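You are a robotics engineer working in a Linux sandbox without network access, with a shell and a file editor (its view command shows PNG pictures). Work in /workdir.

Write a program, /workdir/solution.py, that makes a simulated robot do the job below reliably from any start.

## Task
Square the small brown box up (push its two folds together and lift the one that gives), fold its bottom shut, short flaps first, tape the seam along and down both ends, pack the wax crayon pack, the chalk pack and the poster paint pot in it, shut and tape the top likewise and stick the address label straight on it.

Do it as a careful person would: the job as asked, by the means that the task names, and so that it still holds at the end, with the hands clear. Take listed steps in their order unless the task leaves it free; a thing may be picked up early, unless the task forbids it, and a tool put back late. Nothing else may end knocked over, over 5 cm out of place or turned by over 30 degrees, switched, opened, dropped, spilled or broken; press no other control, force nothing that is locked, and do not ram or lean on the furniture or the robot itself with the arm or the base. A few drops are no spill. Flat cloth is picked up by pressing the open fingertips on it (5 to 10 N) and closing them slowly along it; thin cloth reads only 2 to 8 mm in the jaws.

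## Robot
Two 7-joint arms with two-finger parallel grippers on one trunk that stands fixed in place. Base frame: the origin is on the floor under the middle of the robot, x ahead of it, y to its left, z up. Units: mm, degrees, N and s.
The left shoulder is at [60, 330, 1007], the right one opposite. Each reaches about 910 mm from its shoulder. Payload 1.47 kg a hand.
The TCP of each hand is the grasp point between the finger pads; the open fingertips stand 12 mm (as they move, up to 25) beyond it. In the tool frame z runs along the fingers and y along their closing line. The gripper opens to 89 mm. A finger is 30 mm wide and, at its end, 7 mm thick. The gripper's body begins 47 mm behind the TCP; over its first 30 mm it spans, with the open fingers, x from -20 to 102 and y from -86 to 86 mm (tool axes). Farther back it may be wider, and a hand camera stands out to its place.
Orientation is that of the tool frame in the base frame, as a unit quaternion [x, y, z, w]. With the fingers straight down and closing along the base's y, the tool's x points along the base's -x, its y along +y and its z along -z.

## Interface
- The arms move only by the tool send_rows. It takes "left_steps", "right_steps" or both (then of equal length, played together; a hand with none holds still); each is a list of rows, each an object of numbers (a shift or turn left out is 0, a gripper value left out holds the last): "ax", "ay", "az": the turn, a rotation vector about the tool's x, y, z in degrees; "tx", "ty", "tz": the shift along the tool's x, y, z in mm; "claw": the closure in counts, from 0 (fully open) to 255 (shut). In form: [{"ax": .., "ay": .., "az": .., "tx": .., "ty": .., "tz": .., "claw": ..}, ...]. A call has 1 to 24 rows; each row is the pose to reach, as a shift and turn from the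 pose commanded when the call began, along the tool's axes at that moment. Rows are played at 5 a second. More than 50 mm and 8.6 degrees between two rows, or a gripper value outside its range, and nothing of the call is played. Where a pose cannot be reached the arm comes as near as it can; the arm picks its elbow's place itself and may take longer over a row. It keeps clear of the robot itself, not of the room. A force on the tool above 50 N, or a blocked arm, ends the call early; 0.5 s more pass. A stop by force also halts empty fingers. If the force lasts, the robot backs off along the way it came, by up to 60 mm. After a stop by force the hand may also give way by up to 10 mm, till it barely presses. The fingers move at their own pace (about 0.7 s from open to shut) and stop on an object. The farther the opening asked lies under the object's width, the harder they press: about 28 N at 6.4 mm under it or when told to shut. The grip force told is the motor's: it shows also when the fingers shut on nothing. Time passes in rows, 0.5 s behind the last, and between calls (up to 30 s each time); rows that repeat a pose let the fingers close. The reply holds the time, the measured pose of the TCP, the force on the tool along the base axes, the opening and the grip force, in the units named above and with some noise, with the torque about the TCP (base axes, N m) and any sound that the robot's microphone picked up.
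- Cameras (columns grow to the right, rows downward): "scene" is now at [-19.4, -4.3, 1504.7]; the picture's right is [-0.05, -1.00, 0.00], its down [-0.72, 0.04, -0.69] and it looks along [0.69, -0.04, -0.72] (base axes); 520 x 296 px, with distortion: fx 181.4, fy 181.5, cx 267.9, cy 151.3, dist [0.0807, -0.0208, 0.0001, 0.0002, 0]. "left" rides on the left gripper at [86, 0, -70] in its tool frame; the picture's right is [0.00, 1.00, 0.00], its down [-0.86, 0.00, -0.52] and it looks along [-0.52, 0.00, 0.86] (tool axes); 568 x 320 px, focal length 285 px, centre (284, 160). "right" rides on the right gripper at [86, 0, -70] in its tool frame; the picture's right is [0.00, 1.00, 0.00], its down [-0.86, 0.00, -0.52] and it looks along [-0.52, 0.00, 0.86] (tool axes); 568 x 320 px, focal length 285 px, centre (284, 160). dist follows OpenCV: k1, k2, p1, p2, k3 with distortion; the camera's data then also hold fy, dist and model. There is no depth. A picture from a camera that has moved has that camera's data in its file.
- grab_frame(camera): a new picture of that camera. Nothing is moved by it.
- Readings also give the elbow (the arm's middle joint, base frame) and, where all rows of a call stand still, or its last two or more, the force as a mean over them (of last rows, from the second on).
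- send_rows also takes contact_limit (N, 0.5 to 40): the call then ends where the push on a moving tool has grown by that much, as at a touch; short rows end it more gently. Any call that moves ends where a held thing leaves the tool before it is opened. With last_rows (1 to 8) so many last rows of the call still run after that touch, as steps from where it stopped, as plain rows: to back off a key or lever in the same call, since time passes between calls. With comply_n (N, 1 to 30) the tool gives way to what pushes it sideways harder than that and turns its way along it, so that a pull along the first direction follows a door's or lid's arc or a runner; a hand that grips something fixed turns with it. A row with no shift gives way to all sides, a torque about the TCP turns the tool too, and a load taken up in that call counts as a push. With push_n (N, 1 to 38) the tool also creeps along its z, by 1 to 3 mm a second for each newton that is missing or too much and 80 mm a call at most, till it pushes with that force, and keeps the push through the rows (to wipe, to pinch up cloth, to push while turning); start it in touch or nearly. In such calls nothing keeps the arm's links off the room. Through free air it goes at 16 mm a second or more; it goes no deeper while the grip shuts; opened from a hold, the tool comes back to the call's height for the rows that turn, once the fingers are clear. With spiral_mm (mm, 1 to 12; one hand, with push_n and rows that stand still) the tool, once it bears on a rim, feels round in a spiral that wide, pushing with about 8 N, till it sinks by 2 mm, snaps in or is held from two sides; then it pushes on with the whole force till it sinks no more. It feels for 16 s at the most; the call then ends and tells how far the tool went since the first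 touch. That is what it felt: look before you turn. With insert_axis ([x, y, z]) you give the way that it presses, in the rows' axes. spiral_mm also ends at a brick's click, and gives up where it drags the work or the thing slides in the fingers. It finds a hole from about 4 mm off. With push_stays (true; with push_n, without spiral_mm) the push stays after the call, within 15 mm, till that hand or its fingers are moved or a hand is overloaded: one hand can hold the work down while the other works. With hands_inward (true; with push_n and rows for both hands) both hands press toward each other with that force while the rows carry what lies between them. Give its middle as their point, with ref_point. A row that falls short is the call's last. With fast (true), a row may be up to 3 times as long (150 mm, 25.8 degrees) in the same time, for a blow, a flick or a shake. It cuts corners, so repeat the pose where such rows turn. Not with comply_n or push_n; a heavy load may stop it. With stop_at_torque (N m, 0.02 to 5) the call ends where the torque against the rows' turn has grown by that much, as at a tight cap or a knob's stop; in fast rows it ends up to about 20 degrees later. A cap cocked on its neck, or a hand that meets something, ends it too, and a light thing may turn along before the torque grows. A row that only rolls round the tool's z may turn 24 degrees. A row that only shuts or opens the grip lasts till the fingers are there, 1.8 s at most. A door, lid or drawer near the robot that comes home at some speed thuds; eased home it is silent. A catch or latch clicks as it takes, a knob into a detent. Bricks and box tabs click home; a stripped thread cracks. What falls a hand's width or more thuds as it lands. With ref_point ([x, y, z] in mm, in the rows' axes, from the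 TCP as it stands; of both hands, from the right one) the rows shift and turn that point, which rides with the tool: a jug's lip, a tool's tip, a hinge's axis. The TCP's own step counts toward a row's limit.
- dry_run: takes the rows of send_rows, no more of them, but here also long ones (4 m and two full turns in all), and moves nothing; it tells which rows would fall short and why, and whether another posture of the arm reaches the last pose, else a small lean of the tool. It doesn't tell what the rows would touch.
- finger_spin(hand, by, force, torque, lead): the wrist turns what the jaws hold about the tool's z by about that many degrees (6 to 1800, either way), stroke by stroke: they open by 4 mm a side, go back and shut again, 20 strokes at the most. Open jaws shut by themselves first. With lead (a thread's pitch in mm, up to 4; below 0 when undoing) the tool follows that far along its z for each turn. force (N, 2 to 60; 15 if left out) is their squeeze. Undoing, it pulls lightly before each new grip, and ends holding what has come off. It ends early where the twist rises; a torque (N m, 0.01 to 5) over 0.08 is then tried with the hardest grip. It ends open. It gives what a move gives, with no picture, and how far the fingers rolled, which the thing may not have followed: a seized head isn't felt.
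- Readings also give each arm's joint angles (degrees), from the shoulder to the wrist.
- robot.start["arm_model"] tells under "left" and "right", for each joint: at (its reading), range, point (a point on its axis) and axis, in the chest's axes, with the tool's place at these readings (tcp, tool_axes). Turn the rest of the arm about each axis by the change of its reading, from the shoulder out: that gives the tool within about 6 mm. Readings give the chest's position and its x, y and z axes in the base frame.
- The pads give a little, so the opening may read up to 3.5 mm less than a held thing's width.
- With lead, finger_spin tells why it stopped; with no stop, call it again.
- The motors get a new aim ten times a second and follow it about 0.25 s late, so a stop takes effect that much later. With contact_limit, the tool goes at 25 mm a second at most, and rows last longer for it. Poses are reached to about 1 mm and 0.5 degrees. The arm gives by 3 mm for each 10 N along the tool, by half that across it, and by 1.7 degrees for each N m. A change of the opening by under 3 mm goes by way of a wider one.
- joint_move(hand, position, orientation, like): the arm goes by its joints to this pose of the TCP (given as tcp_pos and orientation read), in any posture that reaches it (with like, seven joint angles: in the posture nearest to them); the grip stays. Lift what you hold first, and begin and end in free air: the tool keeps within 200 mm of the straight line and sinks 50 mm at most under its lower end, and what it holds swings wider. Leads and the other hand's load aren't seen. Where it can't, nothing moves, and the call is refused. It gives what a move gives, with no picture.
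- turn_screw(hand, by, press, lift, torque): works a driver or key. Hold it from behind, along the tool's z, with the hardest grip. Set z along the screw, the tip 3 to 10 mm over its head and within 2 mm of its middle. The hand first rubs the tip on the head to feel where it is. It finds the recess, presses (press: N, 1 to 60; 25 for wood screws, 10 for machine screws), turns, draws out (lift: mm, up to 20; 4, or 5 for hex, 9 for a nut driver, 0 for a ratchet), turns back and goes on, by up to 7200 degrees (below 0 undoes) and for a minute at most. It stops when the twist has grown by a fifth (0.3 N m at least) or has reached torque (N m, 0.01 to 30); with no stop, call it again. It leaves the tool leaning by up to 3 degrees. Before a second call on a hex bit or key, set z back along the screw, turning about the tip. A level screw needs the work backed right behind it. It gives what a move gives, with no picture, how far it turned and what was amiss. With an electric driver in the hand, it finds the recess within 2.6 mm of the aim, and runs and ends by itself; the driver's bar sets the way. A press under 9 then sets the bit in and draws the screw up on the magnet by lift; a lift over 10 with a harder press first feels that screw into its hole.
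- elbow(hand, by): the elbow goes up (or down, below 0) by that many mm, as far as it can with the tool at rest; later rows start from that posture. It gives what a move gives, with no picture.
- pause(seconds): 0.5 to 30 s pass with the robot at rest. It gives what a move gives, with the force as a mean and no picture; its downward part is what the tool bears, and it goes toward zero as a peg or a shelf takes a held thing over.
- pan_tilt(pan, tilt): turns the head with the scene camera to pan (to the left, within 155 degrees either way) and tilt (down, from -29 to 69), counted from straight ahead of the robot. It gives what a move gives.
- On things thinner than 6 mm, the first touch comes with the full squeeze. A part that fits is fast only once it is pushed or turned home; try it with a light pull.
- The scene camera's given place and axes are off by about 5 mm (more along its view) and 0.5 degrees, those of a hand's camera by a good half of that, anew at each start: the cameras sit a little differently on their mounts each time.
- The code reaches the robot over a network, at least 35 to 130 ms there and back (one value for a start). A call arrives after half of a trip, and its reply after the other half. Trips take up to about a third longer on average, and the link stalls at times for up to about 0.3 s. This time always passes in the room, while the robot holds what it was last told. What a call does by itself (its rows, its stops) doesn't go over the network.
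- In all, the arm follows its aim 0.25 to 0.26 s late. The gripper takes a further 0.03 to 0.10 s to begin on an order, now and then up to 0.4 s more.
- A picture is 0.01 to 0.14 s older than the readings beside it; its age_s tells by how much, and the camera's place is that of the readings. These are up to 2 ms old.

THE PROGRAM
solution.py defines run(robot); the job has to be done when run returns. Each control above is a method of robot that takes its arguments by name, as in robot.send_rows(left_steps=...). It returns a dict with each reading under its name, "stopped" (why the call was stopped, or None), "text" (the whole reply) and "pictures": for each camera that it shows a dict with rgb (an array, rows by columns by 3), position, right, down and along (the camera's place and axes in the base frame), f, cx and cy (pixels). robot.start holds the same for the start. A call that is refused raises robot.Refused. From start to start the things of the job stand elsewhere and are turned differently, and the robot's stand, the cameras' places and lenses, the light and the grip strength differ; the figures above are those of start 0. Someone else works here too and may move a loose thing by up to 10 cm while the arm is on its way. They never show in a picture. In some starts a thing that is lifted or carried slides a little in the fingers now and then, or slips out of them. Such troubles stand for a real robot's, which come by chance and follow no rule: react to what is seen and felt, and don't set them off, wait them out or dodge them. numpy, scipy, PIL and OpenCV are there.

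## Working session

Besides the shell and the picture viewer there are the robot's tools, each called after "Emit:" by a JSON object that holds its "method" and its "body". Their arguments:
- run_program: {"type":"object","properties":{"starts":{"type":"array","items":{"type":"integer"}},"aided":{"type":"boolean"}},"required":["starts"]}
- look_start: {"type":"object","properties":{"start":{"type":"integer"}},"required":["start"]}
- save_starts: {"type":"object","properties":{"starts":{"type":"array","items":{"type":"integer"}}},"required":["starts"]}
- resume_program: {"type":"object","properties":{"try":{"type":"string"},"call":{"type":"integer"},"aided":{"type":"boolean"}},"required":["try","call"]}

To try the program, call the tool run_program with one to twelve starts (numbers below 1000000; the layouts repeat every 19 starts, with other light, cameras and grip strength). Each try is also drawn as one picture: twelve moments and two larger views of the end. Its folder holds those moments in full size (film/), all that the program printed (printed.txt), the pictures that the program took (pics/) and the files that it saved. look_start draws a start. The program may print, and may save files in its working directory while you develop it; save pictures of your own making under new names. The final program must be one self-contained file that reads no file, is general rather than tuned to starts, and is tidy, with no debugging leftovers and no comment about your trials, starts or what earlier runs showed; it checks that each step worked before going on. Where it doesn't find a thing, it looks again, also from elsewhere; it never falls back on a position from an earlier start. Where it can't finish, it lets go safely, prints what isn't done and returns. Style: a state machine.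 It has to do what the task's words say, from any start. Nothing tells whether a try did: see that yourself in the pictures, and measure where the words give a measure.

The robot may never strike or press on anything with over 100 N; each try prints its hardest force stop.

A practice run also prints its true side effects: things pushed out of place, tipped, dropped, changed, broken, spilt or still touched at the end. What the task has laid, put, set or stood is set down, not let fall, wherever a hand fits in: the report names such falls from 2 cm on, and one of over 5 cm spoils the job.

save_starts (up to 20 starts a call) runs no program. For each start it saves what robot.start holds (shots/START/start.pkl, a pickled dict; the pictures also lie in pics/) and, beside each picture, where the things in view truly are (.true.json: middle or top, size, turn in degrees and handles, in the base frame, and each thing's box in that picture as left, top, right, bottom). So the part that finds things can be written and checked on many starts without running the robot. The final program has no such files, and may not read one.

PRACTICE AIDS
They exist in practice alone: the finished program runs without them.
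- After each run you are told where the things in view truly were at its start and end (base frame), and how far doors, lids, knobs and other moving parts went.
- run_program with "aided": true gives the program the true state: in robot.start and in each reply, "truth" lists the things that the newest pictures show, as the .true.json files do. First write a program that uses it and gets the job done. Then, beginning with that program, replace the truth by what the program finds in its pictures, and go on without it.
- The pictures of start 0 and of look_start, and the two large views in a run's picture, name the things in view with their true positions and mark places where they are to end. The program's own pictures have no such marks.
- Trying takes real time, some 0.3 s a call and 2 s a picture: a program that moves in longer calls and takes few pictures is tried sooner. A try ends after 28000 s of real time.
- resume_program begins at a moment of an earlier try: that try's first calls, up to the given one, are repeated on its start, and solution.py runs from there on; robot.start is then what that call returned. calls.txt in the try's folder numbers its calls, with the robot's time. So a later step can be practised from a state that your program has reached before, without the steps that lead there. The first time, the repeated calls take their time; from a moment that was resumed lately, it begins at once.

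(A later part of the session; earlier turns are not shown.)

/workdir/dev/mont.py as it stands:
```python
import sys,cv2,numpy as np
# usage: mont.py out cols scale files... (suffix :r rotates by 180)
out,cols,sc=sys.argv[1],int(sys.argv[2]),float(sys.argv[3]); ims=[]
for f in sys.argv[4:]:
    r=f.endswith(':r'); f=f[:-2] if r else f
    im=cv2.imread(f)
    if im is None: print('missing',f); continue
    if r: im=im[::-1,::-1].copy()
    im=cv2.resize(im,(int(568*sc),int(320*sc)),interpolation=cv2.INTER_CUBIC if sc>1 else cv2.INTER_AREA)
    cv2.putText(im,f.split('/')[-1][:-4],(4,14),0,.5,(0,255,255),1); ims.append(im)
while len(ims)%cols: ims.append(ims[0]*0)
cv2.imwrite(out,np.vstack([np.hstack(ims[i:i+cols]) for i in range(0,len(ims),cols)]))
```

```bash
cd /workdir && sed -n 1,430p src/d_job.py
```

```text
# ---------------------------------------------------------------- the job

HOME = {"left": Pose(np.array([590.0, 330.0, 1060.0]), upright(0)),
        "right": Pose(np.array([480.0, -470.0, 1070.0]), upright(0))}
LEVEL = Pose(np.array([700.0, 330.0, 1000.0]), upright(0, 80))    # here the left wrist is bent upward
EDGEWISE = Pose(np.array([620.0, 170.0, 980.0]), frame(X, Y))
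BY_THE_GUN = Pose(np.array([580.0, -470.0, 1060.0]), upright(-60))
PLAIN_POSTURE = (0, 0, 0, 90, 0, 90, 0)
WINGED_POSTURE = (-40, 14, 43, 89, -9, 81, 3)
PINCH_POSTURE = (45, 0, 0, 143, -100, 80, 52)
GUN_POSTURE = (15, 15, -40, 90, 10, 80, 40)
LABEL_POSTURE = (60, 39, -35, 136, 31, -70, 103)
WORK_X, WORK_Y, WORK_ANGLE = 625.0, (-255.0, -190.0), 53.0   # where both arms get at all of the box
GOODS = (CRAYONS, CHALK, POT)
STEPS = ("square the box up", "shut and tape the bottom", *(f"pack the {name}" for name in GOODS),
         "shut and tape the top", "stick the label on")
RECOVERY = {**dict.fromkeys(("take_gun", "tape", "lay_gun", "mind_gun"), "mind_gun"),
            **dict.fromkeys(("find_goods", "drag", "fetch", "set_down", "pack", "mind_goods"), "mind_goods"),
            **dict.fromkeys(("take_label", "stick_label", "mind_label"), "mind_label"),
            "survey": "survey", "check_label": "give_up"}


class Job:
    """The state machine: each state does one step, checks it and names the next state.

    A state that meets with trouble is followed by its recovery state, by default find_box.
    """

    def __init__(self, arms, eyes):
        self.arms, self.eyes = arms, eyes
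        self.state = "survey"
        self.visits, self.setbacks = Counter(), Counter()
        self.done = set()
        self.tube = self.box = self.mat = self.work_place = None
        self.gun = self.gun_home = self.gun_grasp = None
        self.taped = False              # whether the side of the box that is up has its tape
        self.things = {}                # what else stands on the table, by name
        self.plan = None                # for the good that is being moved
        self.stack = 0.0                # height of the packs in the box
        self.tint_areas = Counter()     # how much of each good's tint shows in the box
        self.skew = 0.0                 # of the fingers on the label

    def run(self):
        while self.state:
            if self.setbacks[self.state] >= 5 or self.visits[self.state] >= 25:
                self.state = "give_up"
            self.visits[self.state] += 1
            try:
                self.state = getattr(self, self.state)()
            except Trouble as trouble:
                print(f"{self.state}: {trouble}")
                self.setbacks[self.state] += 1
                self.state = RECOVERY.get(self.state, "find_box")

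    # ---- helpers

    def look(self, *hands):
        return [self.eyes.view(self.arms, hand) for hand in hands]

    def seek(self, hand, views, guess, extent=(140, 140)):
        """Find a thing in the views or, failing that, with this hand's camera from other places."""
        if found := self.eyes.find(views, guess, extent):
            return found
        start = self.arms.pose(hand)
        eye, angle = at_height(start.p + start.R @ CAMERA_PLACE, 1200), bearing(start.R[:, 1]) + 90
        for shift in (-20 * X, 100 * Y - 40 * X, -100 * Y - 40 * X):
            self.arms.go(hand, within_reach(hand, looking(eye + shift, guess.middle, angle)), gently=True)
            if found := self.eyes.find(self.look(hand), guess, np.add(extent, 40)):
                break
        need(found, f"the {guess.name} is nowhere to be seen")
        self.arms.go(hand, start, gently=True)
        return found

    def go_home(self, hand, by_way_of=()):
        """Take the hand to its rest, and undo the elbow's drift."""
        self.arms.go(hand, [*by_way_of, HOME[hand]])
        self.arms.swing(hand, HOME[hand], PLAIN_POSTURE)

    def withdraw(self, hand):
        """From wherever the hand is: set down what it holds, let go and go to its rest."""
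        arms = self.arms
        if hand in arms.carrying:
            arms.go(hand, arms.pose(hand).at_height(TABLE + 15), touch=4)
        arms.grip(hand, min(arms.opening(hand) + 12, FULL_OPENING))
        if arms.pose(hand).p[2] < 1040:
            eased = arms.pose(hand).shifted(np.clip(1.5 * arms.force(hand), -30, 30) + 2 * Z)
            way = (eased, eased.backed(65), eased.backed(65).at_height(1090))
            arms.go(hand, [within_reach(hand, pose, -10) for pose in way], step=20)
        arms.swing(hand, HOME[hand], PLAIN_POSTURE)

    def overview(self):
        """The views of the table's right and left halves from above."""
        self.arms.move(left=looking([660, 120, 1200], [660, 120, 0], 0), right=looking([660, -400, 1230], [660, -400, 0], 0),
                       openings=dict.fromkeys(HANDS, FULL_OPENING), gently=True)
        return self.look("right", "left")

    def box_view(self, hand):
        box = self.box
        if hand == "left":
            return looking(box.point(260, 0, 230), box.point(20, 0, -40), box.angle - 90)
        return looking(box.point(0, -200, 280), box.point(0, 0, -50), box.angle - 180)

    def observe_box(self, *hands):
        """Take these hands to their views of the box, and measure it anew."""
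        self.arms.move(**{hand: self.box_view(hand) for hand in hands}, gently=True,
                       openings=dict.fromkeys(hands, FULL_OPENING))
        self.box = self.seek(hands[-1], self.look(*hands), self.box)
        return self.box

    def surroundings(self, but=None):
        things = [thing for name, thing in self.things.items() if name != but]
        return Surroundings(things + self.gun.blocks() + (self.box.blocks() if self.box else []), self.mat.foot[0] - 180)

    # ---- squaring up

    def survey(self):
        """Look the table over; views of the flat box from several sides calibrate the hand cameras."""
        arms, eyes = self.arms, self.eyes
        for hand in ("right", "left"):
            arms.swing(hand, HOME[hand], PLAIN_POSTURE)
        overview = self.overview()
        arms.go("left", looking([660, 60, 1200], [820, 60, TABLE], 0), gently=True)
        views = overview = overview + self.look("left")
        self.go_home("left")
        tube = self.seek("right", overview[:1], Tube(np.array([690, -80, TABLE + 2]), 0), (90, 180))
        for hand, sides in (("right", ((75, 0), (-75, 0))), ("left", ((-70, 270), (80, 270)))):
            for angle, aside in sides:
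                view = looking(tube.middle + [-50, aside, 420], tube.middle + aside / 4 * Y, angle)
                arms.go(hand, [arms.pose(hand)._replace(R=upright(0, 20)), within_reach(hand, view)], gently=True)
                views = views + self.look(hand)
            self.go_home(hand)
        mat = eyes.best_fit(overview, Thing(MAT, at_height(tube.middle, TABLE), 0, SIZES[MAT]), (80, 80))[1]
        self.mat, self.tube = eyes.fit(views, [mat, tube], calibrate=True)

        beside_mat = Gun(np.array([860, self.mat.foot[1] - 330, TABLE + 29]), 15)
        self.gun = self.gun_home = self.seek("right", overview[:1], beside_mat, (150, 120))
        for name in (*GOODS, LABEL):
            guess = Thing(name, np.array([730, 130, TABLE + (name == LABEL) * SIZES[FEEDER][2]]), 0, SIZES[name])
            self.things[name] = self.seek("left", overview, guess, (220, 260))
        label = self.things[LABEL]
        self.things[FEEDER] = Thing(FEEDER, at_height(label.foot, TABLE), label.angle, SIZES[FEEDER])

        best = np.array([max(WORK_X, self.mat.foot[0] - 75), np.clip(self.mat.foot[1] + 28, *WORK_Y), self.mat.top[2]])
        goods = np.vstack([self.things[name].points() for name in GOODS])
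        self.work_place = max((best - shift * Y for shift in range(0, 31, 5)),
                              key=lambda place: min(20, Box(place, WORK_ANGLE, False).blocks()[0].distance(goods)))
        return "face_box"

    def fold_fingers(self, angle):
        """Both hands' poses, facing this heading, on the mat just outside the flat box's folds."""
        tube = self.tube
        axes, away = turn(Z, angle), heading(tube.angle)
        spare = abs(sin(angle - tube.angle)) * tube.right
        lefts = [touching(tube.fold - 15 * tube.right - 14 * spare + shift * away,
                          axes @ turn(Y, -pitch) @ turn(X, -10) @ upright(0), -Z)
                 for pitch in (28, 34, 40, 46) for shift in (5, -15, 25)]
        rights = [touching(tube.fold + 402 * tube.right + 8 * spare + shift * away,
                           axes @ turn(Y, -pitch) @ turn(X, 2) @ upright(-90), -Z)
                  for pitch in (0, 8, 16, 24) for shift in (-8, -25, 12)]
        return [max(poses, key=lambda pose: min(self.surroundings().room(pose, 0), 12, EASY_SPAN + 12 - span(hand, pose.shifted(60 * Z))))
                for hand, poses in zip(HANDS, (lefts, rights))]

    def face_box(self):
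        """Hold a hand over each fold of the flat box, and see whether it lies well for squaring up."""
        arms = self.arms
        left, right = self.fold_fingers(np.clip(self.tube.angle, -15, 6))
        arms.move(left=within_reach("left", left.shifted(150 * Z)), gently=True,
                  right=within_reach("right", right.shifted(170 * Z)), openings=dict.fromkeys(HANDS, FULL_OPENING))
        was, self.tube = self.tube, self.seek("right", self.look("right", "left"), self.tube)
        if norm(self.tube.fold - was.fold) > 25:
            return "face_box"
        roomy = min(self.surroundings().room(pose, 0) for pose in self.fold_fingers(self.tube.angle)) > 5
        return "square_up" if -15 < self.tube.angle < 6 and (roomy or self.visits["straighten"]) else "straighten"

    def meet_folds(self, angle):
        """Stand a finger beside each fold of the flat box, and bring both up to it."""
        arms, tube = self.arms, self.tube
        left, right = self.fold_fingers(angle)
        left, right = left.shifted(1.5 * Z), right.shifted(6.5 * Z)
        arms.move(left=[within_reach("left", left.shifted(110 * Z)), left.shifted(65 * Z)],
                  right=[within_reach("right", right.shifted(110 * Z)), right.shifted(65 * Z)],
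                  openings=dict.fromkeys(HANDS, 0))
        need(not arms.move(left=left, right=right, touch=4), "a finger did not get down beside the box")
        left, right = left.shifted(12 * tube.right), right.shifted(-13 * tube.right)
        arms.move(left=left, right=right, step=6)
        return left, right

    def straighten(self):
        """Turn the flat box, between two fingers, to lie straight in the mat's middle."""
        arms, tube, goal = self.arms, self.tube, Tube(self.mat.top - 15 * X + 187 * heading(87), -3.0)
        left, right = self.meet_folds(goal.angle)

        def carried(pose, squeeze):
            offset = pose.backed(-finger_length(0)).p - tube.middle
            return [fingertips_at(tube.middle + share * (goal.middle - tube.middle) + turn(Z, share * (goal.angle - tube.angle))
                                  @ (offset + share * squeeze * tube.right), pose.R) for share in np.linspace(0, 1, 9)]

        skew = abs(sin(goal.angle - tube.angle))
        arms.move(left=carried(left, 14 * skew), right=carried(right.shifted(-14 * tube.right), -8 * skew), step=10, loaded=True)
        apart = {"left": -12 * goal.right, "right": 14 * goal.right}
        arms.move(**{hand: [arms.pose(hand).shifted(apart[hand] + up * Z) for up in (1, 60)] for hand in HANDS}, step=20)
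        self.tube = goal
        return "face_box"

    def square_up(self):
        """Push the two folds of the flat box together and lift the right one, which gives."""
        arms = self.arms
        left, right = self.meet_folds(self.tube.angle)
        tube = self.tube

        def lifted(angle, squeeze, higher=0):
            return right.shifted((150 * sin(angle) + higher) * Z - (150 * (1 - cos(angle)) + squeeze) * tube.right)

        arms.move(left=left.shifted(-1.7 * Z), right=right)     # any higher, and the fold would lock
        arms.go("right", lifted(0, 26), step=8, loaded=True)
        push = arms.force("right") @ tube.right
        need(push > 6, "the folds slipped from the fingers")
        firm = np.clip(26 * (28 + 3 * self.setbacks["square_up"]) / push, 35, 70)
        arms.go("right", lifted(0, firm), step=5, loaded=True)
        arms.go("right", lifted(12, firm), step=3, loaded=True)
        arms.go("right", [lifted(20, 0.75 * firm, -3), lifted(30, 0.55 * firm, -3), lifted(45, 24, -4)], step=8, loaded=True)
        if arms.force("right") @ tube.right > 19:
            arms.go("right", [lifted(30, 24), lifted(0, 20), lifted(0, -8)], step=6, loaded=True)
            raise Trouble("the fold did not give")
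        for arcs, seconds in (([(60, 24, -5), (76, 24, -5)], 8), ([(62, 9, 3), (50, -5, 5), (40, -22, 5)], 4)):
            arms.go("right", [lifted(*arc) for arc in arcs], step=10, loaded=True)
            arms.rest(seconds)
        arms.move(left=left.shifted(-10 * tube.right + 50 * Z), step=20,
                  right=arms.pose("right").shifted(20 * tube.right + 80 * Z))
        arms.move(left=[arms.pose("left").backed(130), HOME["left"]], openings=dict.fromkeys(HANDS, FULL_OPENING),
                  right=[arms.pose("right").at_height(1000),
                         view_from_above("right", tube.middle - 30 * tube.right, 450, tube.angle)], gently=True)
        self.tube = self.seek("right", self.look("right"), replace(tube, opened=44.0))
        need(self.tube.opened > 25, "the box stayed flat")
        return "stand_up"

    @staticmethod
    def tube_section(opened):
        """The corners of the box's section and the pinch of its upper flap, from its left fold."""
        wall = np.array([0, -150 * cos(opened), 150 * sin(opened)])
        corners = np.array([0 * Y, -224 * Y, wall, wall - 224 * Y])
        R = np.column_stack([-Y, -Z, X]) @ turn(Y, 30) @ turn(Z, 180)
        return corners, Pose(wall + [10 - TUBE / 2, -70, CARD / 2], R)

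    def stand_up(self):
        """Bend the box past square so that it stays open, and stand it with its bottom up."""
        arms, tube = self.arms, self.tube

        def holding(fold, axes, opened):
            pinch = self.tube_section(opened)[1]
            return Pose(fold + axes @ pinch.p, axes @ pinch.R)

        start = tube.fold + CARD * Z
        pinch = holding(start, turn(Z, tube.angle), tube.opened)
        arms.go("right", HOME["right"])
        arms.swing("right", Pose(np.array([520.0, -220.0, 1020.0]), self.tube_section(0)[1].R), PINCH_POSTURE)
        arms.go("right", pinch.backed(70), 46, gently=True)
        arms.go("right", pinch, step=20)
        arms.take("right", "flap", CARD)
        fold = np.array([660, tube.middle[1] + 40, start[2] + 1])
        arms.go("right", [holding(start + share * (fold - start) + 2 * Z,
                                  turn(Z, tube.angle * (1 - share)) @ turn(X, -64 * share), tube.opened)
                          for share in np.linspace(0, 1, 9)[1:]], step=20, swing=5)
        bends = [holding(fold - 2 * Z, turn(X, -roll), opened)
                 for opened, roll in ((60, 58), (79, 48), (100, 37), (118, 27), (133, 18))]
        arms.go("right", bends, step=12, swing=5, loaded=True)
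        arms.rest(25)                   # the creases take a set only in time
        arms.go("right", bends[3:0:-1], step=12, swing=5, loaded=True)

        corners = self.tube_section(79)[0]
        middle = corners.mean(axis=0)
        corners = np.vstack([corners + TUBE / 2 * X, corners - TUBE / 2 * X]) - middle
        start = fold + turn(X, -48) @ middle

        def carried(share, height):
            axes = turn(Z, WORK_ANGLE * share) @ turn(Y, 90 * share) @ turn(X, -48 * (1 - share))
            z = self.work_place[2] + height - (corners @ axes.T)[:, 2].min()
            return holding(at_height(start + share * (self.work_place - start), z) - axes @ middle, axes, 79)

        arms.go("right", [carried(share, 30) for share in np.linspace(0, 1, 11)] + [carried(1, 12)], step=20, swing=5)
        need(arms.go("right", carried(1, -10), touch=3), "the box did not come to stand")
        arms.grip("right", 40)
        arms.go("right", arms.pose("right").backed(65), step=20)
        aside = np.array([440.0, -560.0, 1080.0])
        arms.go("right", [arms.pose("right").shifted(40 * Z - 40 * X), arms.pose("right")._replace(p=aside)])
        arms.swing("right", Pose(aside, upright(-90)), PLAIN_POSTURE)
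        self.box = Box(self.work_place, WORK_ANGLE, bottom_up=True, shear=-11.0)
        self.done.add("square the box up")
        return "fold_short_flaps"

    # ---- folding

    def ready_left_arm(self):
        """With the elbow out and low, the wrist does not lock straight at the box's near end."""
        self.go_home("left")
        self.arms.swing("left", HOME["left"], WINGED_POSTURE)
        self.arms.lower_elbow("left", 1190)

    def fold_short_flaps(self):
        """Push both short flaps in at once; the open right hand then holds both down."""
        arms = self.arms
        self.ready_left_arm()
        box = self.observe_box(*HANDS)

        def pushing(flap, folded, radius, offset, lean):
            stage = replace(box, shear=box.shear * np.clip(1 - folded / 50, 0, 1))
            point, _, into = stage.on_flap(flap, max(folded, box.flaps[flap] - 16), radius, offset)
            return touching(point, box.leaning(lean, 0, -box.along if flap == "near" else -box.across), into)

        # The two pushes are offset so that they square the box too.
        left = [pushing("near", folded, radius, -20, 62) for folded, radius in
                ((-90, 56), (10, 56), (30, 56), (50, 55), (70, 54), (85, 52), (102, 50))]
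        right = [reachable("right", (pushing("far", folded, radius, 5, lean) for lean in range(least, 30, 2)))
                 for folded, radius, least in
                 ((-90, 56, 8), (10, 56, 8), (30, 57, 4), (50, 58, 0), (70, 59, 0), (83, 60, 0), (92, 60, 0))]
        arms.move(left=left[0].backed(45), right=within_reach("right", right[0].shifted(55 * Z)),
                  openings=dict.fromkeys(HANDS, 0))
        arms.move(left=left[0], right=[right[0].shifted(25 * Z), right[0]], step=20)
        need(not arms.move(left=left[1:], right=right[1:], step=8, touch=20), "a short flap jammed")
        need(min(arms.force(hand)[2] for hand in HANDS) > 0.5, "a short flap slipped from the finger")
        left, right = pushing("near", 102, 50, 15, 62), pushing("far", 92, 60, -36, 0)
        arms.move(left=left, right=right, step=8, loaded=True)
        R, openings = right.R, np.linspace(0, FULL_OPENING, 9)[1:]
        arms.go("right", [fingertips_at(box.point(-52 * (1 - opening / FULL_OPENING), -36, -6), R, opening)
                          for opening in openings], openings, step=20, loaded=True)
        hold = arms.aim["right"]
        arms.go("left", left.backed(60).shifted(20 * Z), step=15)
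        arms.go("right", [hold.shifted(-18 * Z), hold.shifted(-7 * Z)], step=6, loaded=True)
        self.box = replace(box, shear=0.0, flaps={**box.flaps, "far": 97.0, "near": 97.0})
        box = self.observe_box("left")
        need(min(box.flaps["far"], box.flaps["near"]) > 80, "a short flap sprang up")
        return "fold_long_flaps"

    def fold_long_flaps(self):
        """The left hand rolls one long flap over the short ones, the right one folds the other."""
        arms, box = self.arms, self.box

        def rolling(folded, lift=0.0):
            point, out, into = box.on_flap("left", folded, 58, HALF_LENGTH - 16)
            return Pose(point + (CARD / 2 - lift) * into, frame(-box.along * cos(20) - out * sin(20), out))

        def straddling(folded, inward=22.0):
            point = box.on_flap("right", folded, 55)[0]
            return fingertips_at(point + inward * box.across, upright(box.angle - 90), 44)

        pinch = rolling(box.flaps["left"])
        arms.go("left", pinch.backed(70), 45)
        arms.go("left", pinch, step=25)
        need(1.5 < arms.grip("left", 0) < 7, "the fingers missed the long flap")
        arms.go("left", [rolling(folded) for folded in (15, 30, 45, 60, 75)], step=8, loaded=True)

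        start = box.flaps["right"]
        arms.shift("right", 110 * Z - 10 * box.across, step=20)
        arms.go("right", straddling(start, 0).shifted(55 * Z), 44)
        arms.go("right", straddling(start, 0), step=15)
        need(not arms.go("right", [straddling(folded) for folded in (start, 15, 30, 45, 60, 73)], step=8, touch=20),
             "a long flap jammed")
        arms.go("left", rolling(75, 3), 10, loaded=True)
        arms.go("left", rolling(75, 3).backed(60), step=10, loaded=True)
        arms.go("right", straddling(89), step=5, loaded=True)
        return "hold_flaps"

    def shut_again(self):
        """Push down folded flaps that have sprung up."""
        self.ready_left_arm()
        box = self.observe_box(*HANDS)
        pose = fingertips_at(box.point(-10), upright(box.angle - 90), 74)
        self.arms.go("right", pose.shifted(110 * Z), 74)
        need(not self.arms.go("right", pose.shifted(5 * Z), touch=30), "a flap jammed")
        return "hold_flaps"

    def hold_flaps(self):
        """The left hand takes the shut flaps over from the right one."""
        arms, box = self.arms, self.box
        arms.press("right", 10)
        hold = fingertips_at(box.point(82, 0, 12), box.leaning(55, 0, -box.along), 50)
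        arms.go("left", [hold.shifted(40 * Z + 40 * box.along), hold.shifted(25 * Z)], 50)
        arms.go("left", hold.shifted(3 * Z), step=10)
        arms.press("left", 20)
        arms.shift("right", 60 * Z, step=20)
        self.box = box.folded(90, 90)
        return "check_flaps"

    def check_flaps(self):
        """See that the box is held shut, and where it stands."""
        box = self.observe_box("right")
        need(self.arms.force("left")[2] > 8, "the left hand does not hold the flaps")
        need(self.arms.pose("left").p[2] < box.point()[2] + 35, "the flaps do not lie flat")
        return "take_gun"

    # ---- taping

    def gun_on_box(self, along, up, tilt):
        """The hand's pose for the roller's middle over the seam, the gun tilted forward."""
        box = self.box
        ahead = -Z * cos(tilt) - box.along * sin(tilt)
        axes = np.column_stack([ahead, np.cross(ahead, box.across), -box.across])
        return Pose(box.point(along, 0, up) + axes @ self.gun_grasp.p, axes @ self.gun_grasp.R)

    def gun_raising(self):
        """The hand's way from the lying gun to the gun on edge in free air beside the box.

        Lifted flat, the gun would sag in the fingers; so it is set on edge right over the table.
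        """
        gun, grasp = self.gun, self.gun_grasp
        edge = Gun(np.array([730, self.box.foot[1] - 350, gun.roller[2]]), -15)
        way = [Gun(gun.roller + share * (edge.roller - gun.roller), gun.angle + share * (edge.angle - gun.angle))
               .hand(grasp, 3, 55 * share) for share in np.linspace(0, 1, 7)]
        return [within_reach("right", pose) for pose in way + [edge.hand(grasp, 40, 65), edge.hand(grasp, 250, 70)]]

    def gun_seat(self):
        """Where the hand's camera sees the red parts of the held gun."""
        red, green, blue = cv2.split(cv2.blur(np.float32(self.arms.picture("right")["rgb"]), (3, 3)))
        return red - green > 2 * np.abs(green - blue) + 15

    def take_gun(self):
        """Take the tape gun by the front of its handle; if it lies too far off for that, draw it near."""
        arms = self.arms
        if arms.pose("right").p[2] > 900:
            arms.go("right", BY_THE_GUN, FULL_OPENING)
            arms.swing("right", BY_THE_GUN, GUN_POSTURE)
        arms.go("right", view_from_above("right", self.gun.point(-130, 30), 320, self.gun.angle), FULL_OPENING, gently=True)
        for final in (False, True):
            self.gun = self.seek("right", self.look("right"), self.gun)
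            tilt = max(gun.tilt_needed() for gun in (self.gun, self.gun_home)[:1 + self.taped])
            self.gun_grasp = Gun.grasp(tilt)
            grasp = self.gun.hand(self.gun_grasp)
            if not final:
```

```bash
cd /workdir && sed -n 431,850p src/d_job.py
```

```text
                arms.go("right", within_reach("right", grasp.backed(110)), gently=True)
        arms.go("right", grasp.backed(45), 44)
        need(not arms.go("right", grasp, touch=10), "the fingers came down on the gun")
        arms.take("right", "gun's handle", 23.5)
        if self.taped or tilt != WORKING_TILT:
            return "lay_gun"
        seat = self.gun_seat()
        arms.go("right", self.gun_raising(), step=20, swing=4)
        need((seat ^ self.gun_seat()).sum() < 0.15 * seat.sum(), "the gun slid in the fingers")
        return "tape"

    def roller_place(self):
        """Where the roller is, along the seam and over the box's upper face."""
        pose = self.arms.pose("right")
        offset = pose.p - pose.R @ self.gun_grasp.R.T @ self.gun_grasp.p - self.box.point()
        return offset @ self.box.along, offset[2]

    def tape(self):
        """Run the tape up the far end, along the seam and down the near end, and cut it.

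        The fingers bear little torque, so the gun always points about the way that it presses.
        """
        arms, at, box = self.arms, self.gun_on_box, self.box
        end, low = HALF_LENGTH + CARD / 2 + ROLLER, -52 if box.bottom_up else -43
        lean = next((lean for lean in range(-60, -30) if span("right", at(-137, low, lean)) < EASY_SPAN + 8), -30)
        arms.go("right", [at(-150, 50, -25), at(-137, 10, lean)], step=25, swing=6, gently=True)
        need(not arms.go("right", at(-137, low, lean), touch=4), "the gun did not get down the far end")
        need(arms.go("right", at(-112, low, lean), touch=2, step=2), "the roller did not meet the box")
        self.gun_grasp = self.gun_grasp.shifted((end + self.roller_place()[0]) / sin(-lean) * X)
        arms.heard.clear()
        arms.go("right", [at(6.5 - end, low, lean)] * 4 + [at(8 - end, 0, lean)], step=3, loaded=True)
        arms.go("right", [at(-end - 4, 3, lean), at(-end, 16, -35), at(-108, 19, -5)], step=5, loaded=True)
        need(arms.go("right", at(-108, -2, -5), touch=2.5, step=2), "the roller did not meet the seam")
        self.gun_grasp = self.gun_grasp.shifted((ROLLER - self.roller_place()[1]) * X)
        arms.go("right", [at(-108, ROLLER, -5)] * 4 + [at(0, ROLLER, -5)], step=6, push=-7 * Z)
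        need("rip" in arms.heard, "the tape did not take on the box")

        hold = touching(box.point(25, 58), box.leaning(35, 30, heading(box.angle - 56)), -Z)
        arms.shift("left", 30 * Z, step=15)
        arms.go("left", [hold.shifted(45 * Z + 70 * box.along + 20 * box.across), hold.shifted(25 * Z)], 0)
        arms.go("left", hold.shifted(4 * Z), step=10)
        arms.press("left", 20)

        arms.go("right", [at(40, ROLLER, 10), at(70, ROLLER, 20), at(112, ROLLER, 28)], step=6, push=-7 * Z)
        arms.go("right", [at(end - 6, 20, 50), at(end + 6, 8, 75), at(end + 7, -6, 85)], step=5)
        need(arms.go("right", at(end - 14, -6, 85), touch=2, step=2), "the roller did not meet the near end")
        end = self.roller_place()[0]
        arms.go("right", [at(end - 6, -6, 85)] * 6 + [at(end - 6, -56, 85)], step=3, loaded=True)
        arms.heard.clear()
        arms.go("right", at(end + 1, -56, 85), loaded=True)
        for tilt in (55, 48, 44, 40, 36, 32, 28):
            blade = 26.1 * cos(tilt) - 11.3 * sin(tilt)
            arms.go("right", at(end - 2 + max(0, blade - ROLLER), -56, tilt), step=8, swing=3, loaded=True)
            if "snap" in arms.heard:
                break
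        arms.go("right", at(152, -56, tilt), step=6, loaded=True)
        arms.go("right", [at(165, 40, 30), at(0, 80, 10)], step=20)
        need("snap" in arms.heard, "the tape was not cut")
        arms.shift("left", 50 * Z + 10 * box.across, step=15)
        self.taped = True
        return "lay_gun"

    def lay_gun(self):
        """Lay the gun in its place or, if that takes another grasp, as near to it as this one reaches."""
        arms, grasp = self.arms, self.gun_grasp
        spot = self.gun_home.hand(grasp if self.taped else Gun.grasp(WORKING_TILT)).backed(45)
        self.gun = replace(self.gun_home, roller=self.gun_home.roller + within_reach("right", spot, 4).p - spot.p)
        aloft = arms.pose("right").p[2] > 900
        if aloft:
            arms.go("right", self.gun_raising()[::-1], step=20, swing=4)
        else:
            arms.go("right", [arms.pose("right").shifted(4 * Z), self.gun.hand(grasp, 4)], step=10, swing=3)
        need(arms.go("right", self.gun.hand(grasp, -14), touch=6), "the gun did not come to rest")
        arms.grip("right", 44)
        arms.go("right", [arms.pose("right").backed(45), within_reach("right", arms.pose("right").backed(90))])
        astray = norm(self.gun.roller - self.gun_home.roller) > 30
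        if astray and not self.box.bottom_up if self.taped else not aloft:
            return "take_gun"
        arms.go("right", BY_THE_GUN)
        return "check_tape" if self.taped else "check_flaps"

    def check_tape(self):
        """See that the tape runs along the seam and down both ends."""
        box = self.observe_box(*HANDS)
        self.arms.go("right", reachable("right", (looking(box.point(along, -190, 130), box.point(-70, 0, -30), box.angle - 160)
                                                  for along in range(-260, -150, 10))), gently=True)
        near, far = self.look(*HANDS)
        self.arms.go("right", self.box_view("right"))
        self.go_home("left")

        def covered(view, along, up):
            seam, beside = (np.nanmedian(view.tint_at("brown", [box.point(along, across, up) for across in strip]))
                            for strip in ((-8, -4, 0, 4, 8), (-55, -45, 45, 55)))
            return seam - beside > 0.4

        end = HALF_LENGTH + CARD / 2
        self.taped = covered(far, -end, -28) and covered(near, end, -28) and all(covered(near, along, 0) for along in (-90, 0, 90))
        need(self.taped, "the tape does not run all the way")
        self.done.add("shut and tape the " + ("bottom" if box.bottom_up else "top"))
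        return "turn_over" if box.bottom_up else "take_label"

    def turn_over(self):
        """Pinch one of the flaps that the box stands on, and turn the box onto its bottom."""
        arms, box = self.arms, self.box
        goal = Box(self.work_place, WORK_ANGLE, bottom_up=False)

        def turned(angle):
            share = np.clip((angle - 30) / 120, 0, 1)
            R = turn(Z, share * (goal.angle - box.angle)) @ turn(box.along, angle)
            middle = box.foot + share * (goal.foot - box.foot) + (90 + 45 * np.sqrt(abs(sin(angle)))) * Z
            return Pose(middle + R @ (100 * box.along - HALF_WIDTH * box.across - 71 * Z), R @ frame(-box.along, Z))

        def clear_of(pose):
            return Pose(pose.backed(80).p + 110 * Z, turn(box.across, 25) @ pose.R)

        pinch = turned(0)
        hold = fingertips_at(box.point(-10), upright(box.angle - 180), FULL_OPENING)
        aside = Pose(np.array([540.0, 40.0, 1000.0]), upright(-35, 80))
        arms.go("left", [LEVEL, aside, clear_of(pinch)], 26)
        arms.go("right", [hold.shifted(60 * Z), hold.shifted(3 * Z)], step=25)
        arms.press("right", 22)
        sway = (4.5, 7, 2, 9, 4.5)[self.setbacks["turn_over"]]      # the short flap gives way only between upright long ones
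        arms.go("right", arms.aim["right"].shifted(-sway * box.across), loaded=True)
        arms.go("left", [pinch.backed(55), pinch.backed(42)], step=25)
        need(not arms.go("left", pinch, step=4, touch=7.5), "the fingers did not get round the flap")
        arms.take("left", "flap", CARD)
        arms.shift("right", 30 * Z, step=20)
        arms.go("right", Pose(HOME["right"].p + [60, -40, 0], upright(-80)))
        arms.go("left", [turned(angle) for angle in (2, 6, *range(15, 166, 15), 172)], step=15)
        arms.go("left", turned(180).shifted(12 * Z), step=8)
        need(arms.go("left", turned(180).shifted(-14 * Z), touch=6), "the box did not come to stand")
        steady = Pose(arms.pose("left").p - 140 * goal.along, goal.leaning(10, 0, -goal.along))
        arms.go("right", [within_reach("right", steady.shifted(110 * Z)), steady.backed(55), steady], 34, step=25)
        need(1.5 < arms.grip("right", 0) < 7, "the fingers missed the flap")
        arms.grip("left", 12)
        arms.go("left", arms.pose("left").backed(55), step=10)
        arms.grip("right", 24)
        arms.go("right", arms.pose("right").backed(60), step=15)
        self.go_home("left", [clear_of(turned(180)), Pose(aside.p + [20, 80, 30], aside.R @ turn(Z, -90)), LEVEL])
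        self.box, self.taped = replace(goal, flaps={**goal.flaps, "near": 17.0}), False
        self.observe_box("right")
        return "spread_flaps"

    def spread_flaps(self):
        """Open the hand inside the box, which bends the long flaps out of its way."""
        arms, box = self.arms, self.box

        def inside(up):
            return Pose(box.point(15, 0, up), upright(box.angle - 90))

        arms.go("right", inside(130), 20)
        need(not arms.go("right", inside(-25), touch=5), "the hand did not get into the box")
        for opening, up in ((55, -29), (68, -35), (80, -41), (FULL_OPENING, -47)):
            arms.go("right", inside(up), opening, loaded=True)
        arms.grip("right", 20)
        arms.go("right", inside(140))
        return "find_goods"

    # ---- packing

    def route(self, hand, start, goal):
        """A way high enough over all things, on which the hand turns by way of straight ahead."""
        twists, middle = [twist(hand, pose) for pose in (start, goal)], (start.p + goal.p) / 2
        middle = Pose(middle, upright(bearing(middle - SHOULDERS[hand]) + np.mean(twists)))
        way = [start, middle, goal] if abs(twists[0] - twists[1]) > 70 else [start, goal]
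        track = np.linspace(at_height(start.p, TABLE + 50), at_height(goal.p, TABLE + 50), 12)
        height = TABLE + (260 if self.box.blocks()[0].distance(track) < 110 else 150)
        return [within_reach(hand, pose) for pose in [pose.at_height(max(height, pose.p[2])) for pose in way] + [goal]]

    def travel(self, hand, goal):
        self.arms.go(hand, self.route(hand, self.arms.pose(hand), goal), step=35, gently=True)

    def feasible(self, plan):
        start, end = (plan.pose_at(spot) for spot in (plan.good, plan.spot))
        way = self.route(plan.hand, self.arms.pose(plan.hand), start.backed(110)) + [start]
        if plan.state == "fetch":
            way += self.route(plan.hand, start.backed(110), end.backed(110))
        return self.arms.can_go(plan.hand, way + [end])

    def is_inside(self, name):
        """Whether a look down into the box shows clearly more of the good's tint than the last one."""
        box, before = self.box, self.tint_areas[name]
        self.travel("right", view_from_above("right", box.foot, 420, box.angle - 90))
        view, = self.look("right")
        floor = [box.point(along, across, -50) for along in range(-96, 97, 4) for across in range(-64, 65, 4)]
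        for good in GOODS:
            tints = view.tint_at(TINTS[good], floor)
            self.tint_areas[good] = 16 * int(np.sum(tints > np.nanmedian(tints) + (3 if good == POT else 0.5)))
        log("EXP inside", name[:5], list(self.tint_areas.values()))
        return self.tint_areas[name] > before + 1000

    def find_goods(self):
        """See whether the good last moved is in the box, find the others and plan for the next."""
        if self.plan and self.plan.hand == "right" and self.is_inside(self.plan.good.name):
            good = self.things.pop(self.plan.good.name)
            self.done.add(f"pack the {good.name}")
            self.stack += good.size[2] * (good.name != POT)
        self.plan = None
        self.observe_box("right")
        names = [name for name in GOODS if name in self.things]
        if not names:
            return "fold_short_flaps"
        for hand in HANDS:
            self.go_home(hand)
        right, left = self.overview()
        for name in names:
            guess, extent = self.things[name], (200, 260)
            self.things[name] = (self.eyes.find([left], guess, extent) or self.eyes.find([right], guess, extent)
                                 or self.seek("left", [left], guess, extent))
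        self.arms.go("left", HOME["left"].shifted(90 * Y))
        plans = (plan for name in names for plan in self.surroundings(but=name).plans(self.things[name]))
        self.plan = next(filter(self.feasible, plans), None)
        need(self.plan, "no hand gets at the goods")
        return self.plan.state

    def drag(self):
        """Draw a good that no hand can grasp into the open, with a fingertip on it."""
        arms, plan = self.arms, self.plan
        arms.grip("left", 0)
        self.travel("left", plan.grasp.backed(110))
        need(not arms.go("left", plan.grasp.shifted(5 * Z), touch=4), f"the finger did not get down to the {plan.good.name}")
        need(arms.go("left", plan.grasp.shifted(-8 * Z), touch=2, step=2), f"the finger missed the {plan.good.name}")
        arms.shift("left", plan.spot.foot - plan.good.foot, step=4, push=-3 * Z)
        arms.shift("left", 15 * Z, step=10)
        self.things[plan.good.name] = plan.spot
        self.withdraw("left")
        return "find_goods"

    def fetch(self):
        """Look at the good from close by and, if it is still in its place, take it up."""
        arms, (_, was, hand, grasp, _) = self.arms, self.plan
        self.travel(hand, grasp.backed(110))
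        good = self.eyes.find(self.look(hand), was, (30, 30))
        self.things[was.name] = good or was
        need(good and good.size == was.size and norm(good.foot - was.foot) < 10 and abs(good.angle - was.angle) < 8,
             f"the {was.name} is no longer where it was")
        grasp = self.plan.pose_at(good)
        self.plan = self.plan._replace(good=good, grasp=grasp)
        arms.go(hand, grasp.backed(60), good.size[1] + 20)
        need(not arms.go(hand, grasp, touch=6), f"the fingers came down on the {good.name}")
        arms.take(hand, good.name, good.size[1])
        arms.go(hand, [grasp.shifted(5 * Z), within_reach(hand, grasp.backed(110))], step=20)
        return "pack" if hand == "right" else "set_down"

    def set_down(self):
        """Set the good down on the table: for the right hand to take, or back where it was."""
        arms, (_, good, hand, _, spot) = self.arms, self.plan
        pose = self.plan.pose_at(spot)
        self.travel(hand, pose.backed(110))
        arms.go(hand, pose.backed(70), step=25)
        need(arms.go(hand, [pose.shifted(10 * Z), pose.shifted(-10 * Z)], touch=3), f"the {good.name} did not come to rest")
        arms.grip(hand, good.size[1] + 16)
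        self.things[good.name] = spot
        arms.go(hand, pose.backed(50), step=20)
        self.withdraw(hand)
        return "find_goods"

    def pack(self):
        """Set the good down in the box: the packs on each other, the pot beside them."""
        arms, box, good = self.arms, self.box, self.plan.good
        held = self.plan.grasp.p[2] - good.foot[2]
        if good.name == POT:
            R, base, way = upright(box.angle + 60), 0, [(-40, 150), (-47, 60), (-47, 0)]
        else:
            R, base, way = upright(box.angle - 60), self.stack, [(-5, 150), (-5, 63), (8, 28), (20, -2)]
        poses = [Pose(box.point(along, 0, up), R) for along, up in way]
        rest = poses[-1].at_height(box.foot[2] + FLOOR + base + held)
        self.travel("right", poses[0])
        arms.go("right", poses[1:] + [rest.shifted(-(10 + base) * Z)], touch=4)
        height = arms.pose("right").p[2]
        if height - held + good.size[2] > box.point()[2] - 6:
            arms.go("right", [pose for pose in poses[:0:-1] if pose.p[2] > height] + poses[:1], step=15)
            raise Trouble(f"the {good.name} did not go down into the box")
        arms.grip("right", good.size[1] + 5)
        arms.shift("right", (good.size[2] - held + 32) * Z, step=15)
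        arms.grip("right", 20)
        arms.go("right", poses[::-1], step=25)
        arms.grip("right", FULL_OPENING)
        return "find_goods"

    # ---- the label

    @staticmethod
    def edgewise(point, angle, dip, skew):
        """Fingers one over the other on a sheet that runs along the heading and dips, skew to it."""
        return Pose(point, turn(Z, angle) @ turn(Y, dip) @ turn(Z, skew) @ frame(X, Y))

    def take_label(self):
        """Pinch the label's overhanging end and lift it off the feeder."""
        arms, label = self.arms, self.things[LABEL]
        arms.go("left", view_from_above("left", label.foot, 260, label.angle), gently=True)
        label = self.seek("left", self.look("left"), label)
        self.go_home("left")
        end = label.foot - 82 * heading(label.angle)

        self.skew = next((skew for skew in range(0, -40, -5) if norm(
            self.edgewise(end, label.angle, 15, skew).backed(255).p - SHOULDERS["left"]) < 580), -40)

        def near(back, up, dip):
            return self.edgewise(end - back * heading(label.angle) + up * Z, label.angle, dip, self.skew)

        arms.go("left", [LEVEL, EDGEWISE])
        arms.swing("left", EDGEWISE, LABEL_POSTURE)
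        arms.go("left", [near(70, 150, 0), near(60, 55, 0), near(31, 17, 15)], 20)
        need(not arms.go("left", near(8, 4, 15), touch=8), "the fingers met the feeder")
        arms.grip("left", 0)
        arms.go("left", [near(3, 40, 15), near(-8, 70, 15), near(-5, 110, 10)], step=10)
        arms.go("left", near(60, 190, 0), step=15)
        arms.go("right", looking(self.box.point(0, -150, 330), label.foot, self.box.angle - 180), gently=True)
        support = self.eyes.support(self.look("right"), label)
        log("EXP feeder", support)
        need(support < 0.6, "the label stayed on the feeder")
        return "stick_label"

    def stick_label(self):
        """Lay the label along one long flap, from its free end on, and press it down."""
        arms = self.arms
        box = self.observe_box("right")
        way = [self.edgewise(box.point(along, 39, up), box.angle - 90, dip, self.skew) for along, up, dip in
               ((60, 140, 0), (60, 100, 0), (68, 70, 5), (78, 45, 12), (86, 25, 20), (88, 20, 25))]
        arms.move(left=way[0], right=looking(box.point(0, -200, 130), box.point(0, 39, 30), box.angle - 180),
                  step=20, gently=True)
        arms.go("left", way[1:], step=6)

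        def press(along):
            pose = fingertips_at(box.point(along, 38), upright(box.angle - 180), 70)
            arms.go("right", pose.shifted(45 * Z), 70)
            arms.go("right", pose.shifted(4 * Z), step=15)
            arms.press("right", 12, rows=6)

        press(-20)
        arms.go("left", way[-1].shifted(4 * Z), 10)
        arms.go("left", way[-1].shifted(4 * Z + 60 * box.along), step=5)
        arms.go("left", way[-1].shifted(60 * Z + 120 * box.along), step=20)
        for along in (35, -38):
            arms.shift("right", 25 * Z, step=20)
            press(along)
        arms.shift("right", 60 * Z, step=20)
        arms.go("left", EDGEWISE)
        return "check_label"

    def check_label(self):
        """See that the label lies straight on the box."""
        box = self.observe_box("right")
        label = self.eyes.find(self.look("right"), Thing(LABEL, box.point(0, 39), box.angle + 90, SIZES[LABEL]), (60, 60))
        self.go_home("right")
        if not label:
            return "mind_label"
        need(abs(wrap(label.angle - box.angle, 90)) < 6, "the label is askew")
        return None

    # ---- after a mishap

    def find_box(self):
        """Clear the hands, see what shape the box is in, and go on from there."""
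        box, tube = self.box, self.tube
        for hand in ("right", "left"):
            self.withdraw(hand)
        views = self.overview()[:1]
        self.arms.go("left", looking([540, 130, 1150], (box or tube).middle + 80 * Z, -75), gently=True)
        views += self.look("left")
        if not box:
            guesses = [("face_box", replace(tube, opened=2.0)), ("stand_up", replace(tube, opened=44.0)),
                       ("stand_up", replace(tube, opened=72.0)), ("fold_short_flaps", Box(self.work_place, WORK_ANGLE, True, -11.0))]
        elif self.taped:
            guesses = [("check_tape", box)] + [("spread_flaps", Box(self.work_place, WORK_ANGLE, False))] * box.bottom_up
        else:
            guesses = [("fold_short_flaps" if box.bottom_up else "spread_flaps", box.folded(20, 0)),
                       ("shut_again", box.folded(70, 48)), ("shut_again", box.folded(90, 90))]
        fits = [(*self.eyes.best_fit(views, guess, (160, 160)), state) for state, guess in guesses]
        support, fit, state = max(fits, key=lambda fit: fit[0])
        need(support > 0.58, "the box is in no shape to go on with")
        if isinstance(fit, Tube):
            self.tube = fit
        else:
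            self.box, self.taped = fit, state == "check_tape"
        self.go_home("left")
        return state

    def mind_gun(self):
        """Lay the gun down if it is still held; else look for it under the hand."""
        arms, pose = self.arms, self.arms.pose("right")
        if "right" in arms.carrying:
            if self.box.blocks()[1].distance(pose.p[None]) < 180:
                along, up = self.roller_place()
                pose = pose.shifted(10 * np.sign(along) * self.box.along)
                arms.go("right", [pose, pose.shifted(max(0, 60 - up) * Z), self.gun_on_box(0, 80, 10)], step=15)
            return "lay_gun"
        if pose.p[2] > TABLE + 60 and arms.opening("right") < 10:
            self.gun = Gun(at_height(pose.p, TABLE + 29) + 178 * heading(-15), -15)
        self.withdraw("right")
        return "take_gun"

    def mind_goods(self):
        """Set down a good that is still held, and look the goods over anew."""
        if self.arms.carrying:
            return "set_down"
        for hand in ("right", "left"):
            self.withdraw(hand)
        self.arms.grip("right", FULL_OPENING)
        return "find_goods"

    def mind_label(self):
        for hand in ("right", "left"):
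            self.withdraw(hand)
        return "take_label"

    def give_up(self):
        for hand in ("right", "left"):
            with contextlib.suppress(Trouble):
                self.withdraw(hand)
        print("Not done:", "; ".join(step for step in STEPS if step not in self.done))
        return None


def run(robot):
    Job(Arms(robot), Eyes()).run()
```

```bash
cd /workdir && cat dev/eye.py dev/mv.sh dev/lg.sh dev/sm.sh; W=130 dev/lg.sh 069_start115 240 262; ls runs/069_start115 | grep -E '^v2[3-7].*png'
```

```text
import sys,glob,pickle,types,time,numpy as np,cv2
from scipy.spatial.transform import Rotation as Rot
src=''.join(open(f).read() for f in sorted(glob.glob('/workdir/src/[a-d]_*.py')))
M=types.ModuleType('sol'); sys.modules['sol']=M; exec(compile(src,'sol','exec'),M.__dict__)
np.set_printoptions(precision=1,suppress=True,linewidth=190)
X,Y,Z=M.X,M.Y,M.Z
def load(eyes,f):
    d=pickle.load(open(f[:-4]+'.pkl','rb')); R=d['readings']
    hands=[(M.Pose(np.array(R[h+'_tcp_pos']),Rot.from_quat(R[h+'_orientation']).as_matrix()),R[h+'_gripper_width']) for h in M.HANDS]
    v=M.View({**d['cam'],'rgb':cv2.imread(f[:-4]+'.png')[:,:,::-1]},eyes.mounts[M.HANDS.index(d['hand'])],hands)
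    v.truth=d['truth']; v.file=f; v.d=d; return v
def views(eyes,run,pat): return [load(eyes,f) for f in sorted(glob.glob(f'/workdir/runs/{run}/v*_{pat}.png'))]
def merged(vs):
    T={}
    for v in vs: T.update(v.truth)
    return T
def mem(v): return eval(v.d['memory'],{**M.__dict__,'array':np.array})
def t_tube(T):
    t=T['small brown box']; th=[T[n]['now'] for n in ('small brown box right wall','small brown box left wall') if n in T]+[180-T[n]['now'] for n in('small brown box back wall',) if n in T]
    return M.Tube(M.at_height(np.array(t['centre'])-112*M.heading(t['yaw']),732),t['yaw']+90,th[0] if th else 2)
def t_gun(T):
    t=T['red tape gun']; return M.Gun(M.at_height(np.array(t['centre'])+M.turn(Z,t['yaw'])@[143.5,-50,0],759),t['yaw'])
def t_thing(T,n):
    t=T[n]; return M.Thing(n,M.at_height(t['centre'],t['foot_top_z'][0]+(n==M.LABEL)),M.wrap(t['yaw']+90,180),M.SIZES[n])
def t_box(T,prior):
    t=T['small brown box']; a=t['yaw']+90; pre='small brown box '
    th=[T[pre+n]['now'] for n in('right wall','left wall') if pre+n in T]+[180-T[pre+n]['now'] for n in('back wall',) if pre+n in T]
    s=1 if prior.bottom_up else -1; shear=s*(th[0]-90) if th else prior.shear
    names=dict(far='right',near='left',left='back' if s>0 else 'front',right='front' if s>0 else 'back')
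    flaps={k:T.get(pre+v+(' bottom flap' if s>0 else ' top flap'),{'now':prior.flaps[k]})['now'] for k,v in names.items()}
    return M.Box(M.at_height(np.array(t['centre'])+s*M.HALF_WIDTH*M.heading(a+shear),732),a,prior.bottom_up,shear,flaps)
def draw(v,things,sc=2,crop=None):
    im=cv2.imread(v.file[:-4]+'.png'); im=np.clip(im*(110/im.mean()),0,255).astype(np.uint8); im[np.isnan(v.rgb[...,0])]//=2
    im=cv2.resize(im,None,fx=sc,fy=sc,interpolation=cv2.INTER_CUBIC); allp=[]
    for t in things:
        sh=t.shape(); o,seen,px,cl=v.edges(sh,2); P=v.project(o.points(sh)); allp.append(P)
        for p,s,c in zip(P,seen,cl): cv2.circle(im,tuple(np.int32((p+.5)*sc*4)),5,(0,255,0) if c>.35 else (0,0,255) if s else (255,255,0),-1,cv2.LINE_AA,2)
    if crop:
        c=(np.median(np.vstack(allp),axis=0)*sc).astype(int) if crop is True else np.int32(np.array(crop)*sc); x=np.clip(c[0]-284,0,im.shape[1]-568); y=np.clip(c[1]-200,0,im.shape[0]-400); im=im[y:y+400,x:x+568].copy()
    cv2.putText(im,v.file.split('runs/')[-1][:-4],(4,14),0,.45,(0,255,255)); return im
def sheet(ims,cols):
    ims=list(ims)
    while len(ims)%cols: ims.append(ims[0]*0)
    cv2.imwrite('/workdir/m.png',np.vstack([np.hstack(ims[i:i+cols]) for i in range(0,len(ims),cols)]))
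class Dims:
    def __init__(s,L,spread): s.L=L; s.L0=list(L); s.SPREAD=spread
    def varied(s,*d): s.L[:]=[a+b for a,b in zip(s.L0,d)]; return s
    def shape(s): return []
RUNS=[r.split('/')[-1] for r in sorted(glob.glob('/workdir/runs/04*_start*')) if len(glob.glob(r+'/v*_survey_?.png'))>=6]
import os
def calibrated(run):
    e=M.Eyes(); f=f'/workdir/runs/{run}/mounts.npy'
    if os.path.exists(f): e.mounts[:]=np.load(f); return e
    vs=views(e,run,'survey_?'); e.find(vs[:2],M.Thing(M.MAT,np.array([680,-300,730.]),0,M.SIZES[M.MAT]),(60,170),(0,)); mat=e.last[1]
    e.find(vs[:2],M.Tube(mat.top+187*Y,0),(70,70),range(-40,41,5)); e.fit(vs,[mat,e.last[1]],True); np.save(f,e.mounts); return e
#!/bin/bash
# mv.sh run cols scale n1 n2 ... : montage of a run's kept pictures by call number
r=$1; c=$2; s=$3; shift 3; fs=()
for n in "$@"; do fs+=($(ls /workdir/runs/$r/[vp]$(printf %03d $n)_*.png | head -1)); done
rm -f /workdir/m.png; /workdir/dev/py /workdir/dev/mont.py /workdir/m.png $c $s "${fs[@]}"
#!/bin/bash
# lg.sh run from to [J]: compact log
if [ -z "$4" ]; then F='s/ J( -?[0-9]+){7}//g'; else F='s/zzzz//'; fi
awk -v a=$2 -v b=$3 '($1+0>=a && $1+0<=b) || (/^=====/ && $3+0>=a && $3+0<=b)' /workdir/runs/$1/log.txt | sed -E "$F" | sed -E 's/ -0 / 0 /g' | sed -E "s/ L[0-9]+ t/ t/; s/box\[/[/; s/ t90//; s/ \| / /" | cut -c1-${W:-230}
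#!/bin/bash
for r in "$@"; do echo "-- $r: $(grep -E '^=====' /workdir/runs/$r/log.txt | awk '{printf "%s%s ", substr($2,1,1) substr($2,index($2,"_")+1,2), ($2 ~ /drag|mind|find_box|give|shut/ ? "@" $3 : "")}')"; grep -E "^EXP|!!!!|RAISED|BIG|would fall" /workdir/runs/$r/log.txt | cut -c1-${W:-150} | sed 's/EXP //; s/ cpu.*//' | tr '\n' ';'; echo; done
240 LOOK v240_fetch_l [676 -196 784] y-37 bt=-9 ft=-10 lt=17
240 SEE wax crayon pack sup 1.00 631 -61 730 a300.2  err 0.7 0.2 0.2 cpu 0.0
241 t552 |l 611 -25 821 F 0 0 -0 w75 [676 -196 784] y-37 bt=-9 ft=-10 lt=17
242 t556 |l 618 -39 761 F 0 0 0 w75 [676 -196 784] y-37 bt=-9 ft=-10 lt=17
243 t557 |l 618 -39 761 F -1 0 0 w55 [676 -196 784] y-37 bt=-9 ft=-10 lt=17
244 t559 |l 604 -14 868 F 1 0 -1 w55 [676 -196 784] y-37 bt=-9 ft=-10 lt=17
===== set_down 244
245 t562 |l 603 5 868 F 0 0 0 w55 [676 -196 784] y-37 bt=-9 ft=-10 lt=17
246 t564 |l 610 -2 831 F 1 0 0 w55 [676 -196 784] y-37 bt=-9 ft=-10 lt=17
247 t566 |l 614 -11 797 F 1 -1 0 w55 [676 -196 784] y-37 bt=-9 ft=-10 lt=17 TOUCH
248 t567 |l 614 -11 797 F 0 -0 1 w71 [676 -196 784] y-37 bt=-9 ft=-10 lt=17
249 t568 |l 611 -8 810 F 1 -1 0 w71 [676 -196 784] y-37 bt=-9 ft=-10 lt=17
250 t568 |l 612 -8 810 F -1 0 -0 w84 [676 -196 784] y-37 bt=-9 ft=-10 lt=17
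251 t572 |l 604 7 1089 F -1 0 1 w84 [676 -196 784] y-37 bt=-9 ft=-10 lt=17
252 t574 |l 590 329 1059 F 0 0 0 w84 [676 -196 784] y-37 bt=-9 ft=-10 lt=17
===== find_goods 252
253 t580 |r 562 -349 1052 F 0 1 0 w88 [676 -196 784] y-37 bt=-9 ft=-10 lt=17
254 t581 |r 558 -347 1048 F 0 0 0 w88 [676 -196 784] y-37 bt=-9 ft=-10 lt=17
255 LOOK v255_find_goods_r [676 -196 784] y-37 bt=-9 ft=-10 lt=17 rw=91
255 SEE box sup 0.69 628 -255 732 a52.8 shear -0.1 flaps 0 16 -13 -8 err 1.3 0.6 -0.2 1.0 cpu 1.1
256 t584 |l 590 331 1060 F -1 0 0 w84 [676 -196 784] y-37 bt=-9 ft=-10 lt=17 rw=91
257 t585 |l 590 330 1060 F 0 1 0 w84 [676 -196 784] y-37 bt=-9 ft=-10 lt=17 rw=91
258 t589 |r 480 -469 1070 F 1 0 0 w88 [676 -196 784] y-37 bt=-9 ft=-10 lt=17 rw=91
259 t589 |r 480 -470 1070 F 0 1 0 w88 [676 -196 784] y-37 bt=-9 ft=-10 lt=17 rw=91
260 t592 |l 621 119 1095 F 0 1 0 w89 |r 622 -399 1126 F 0 0 -1 w88 [676 -196 784] y-37 bt=-9 ft=-10 lt=17 rw=91
261 LOOK v261_find_goods_r [676 -196 784] y-37 bt=-9 ft=-10 lt=17
262 LOOK v262_find_goods_l [676 -196 784] y-37 bt=-9 ft=-10 lt=17
262 SEE wax crayon pack sup 0.77 623 -42 730 a301.6  err -2.2 -7.1 4.6 BIG cpu 0.2
262 SEE wax crayon pack sup 0.47 616 -45 730 a299.4  err -8.6 -10.3 2.4 BIG cpu 0.2
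262 SEE chalk pack sup 1.00 577 50 730 a82.2  err -1.2 -0.0 0.2 cpu 0.0
262 SEE poster paint pot sup 1.00 554 139 730 a-3.6  err 0.3 0.6 0.0 cpu 0.0
v234_find_goods_r.png
v235_find_goods_l.png
v240_fetch_l.png
v255_find_goods_r.png
v261_find_goods_r.png
v262_find_goods_l.png
v267_fetch_r.png
v268_fetch_l.png
v269_fetch_r.png
v277_find_goods_r.png
v279_find_goods_r.png
```

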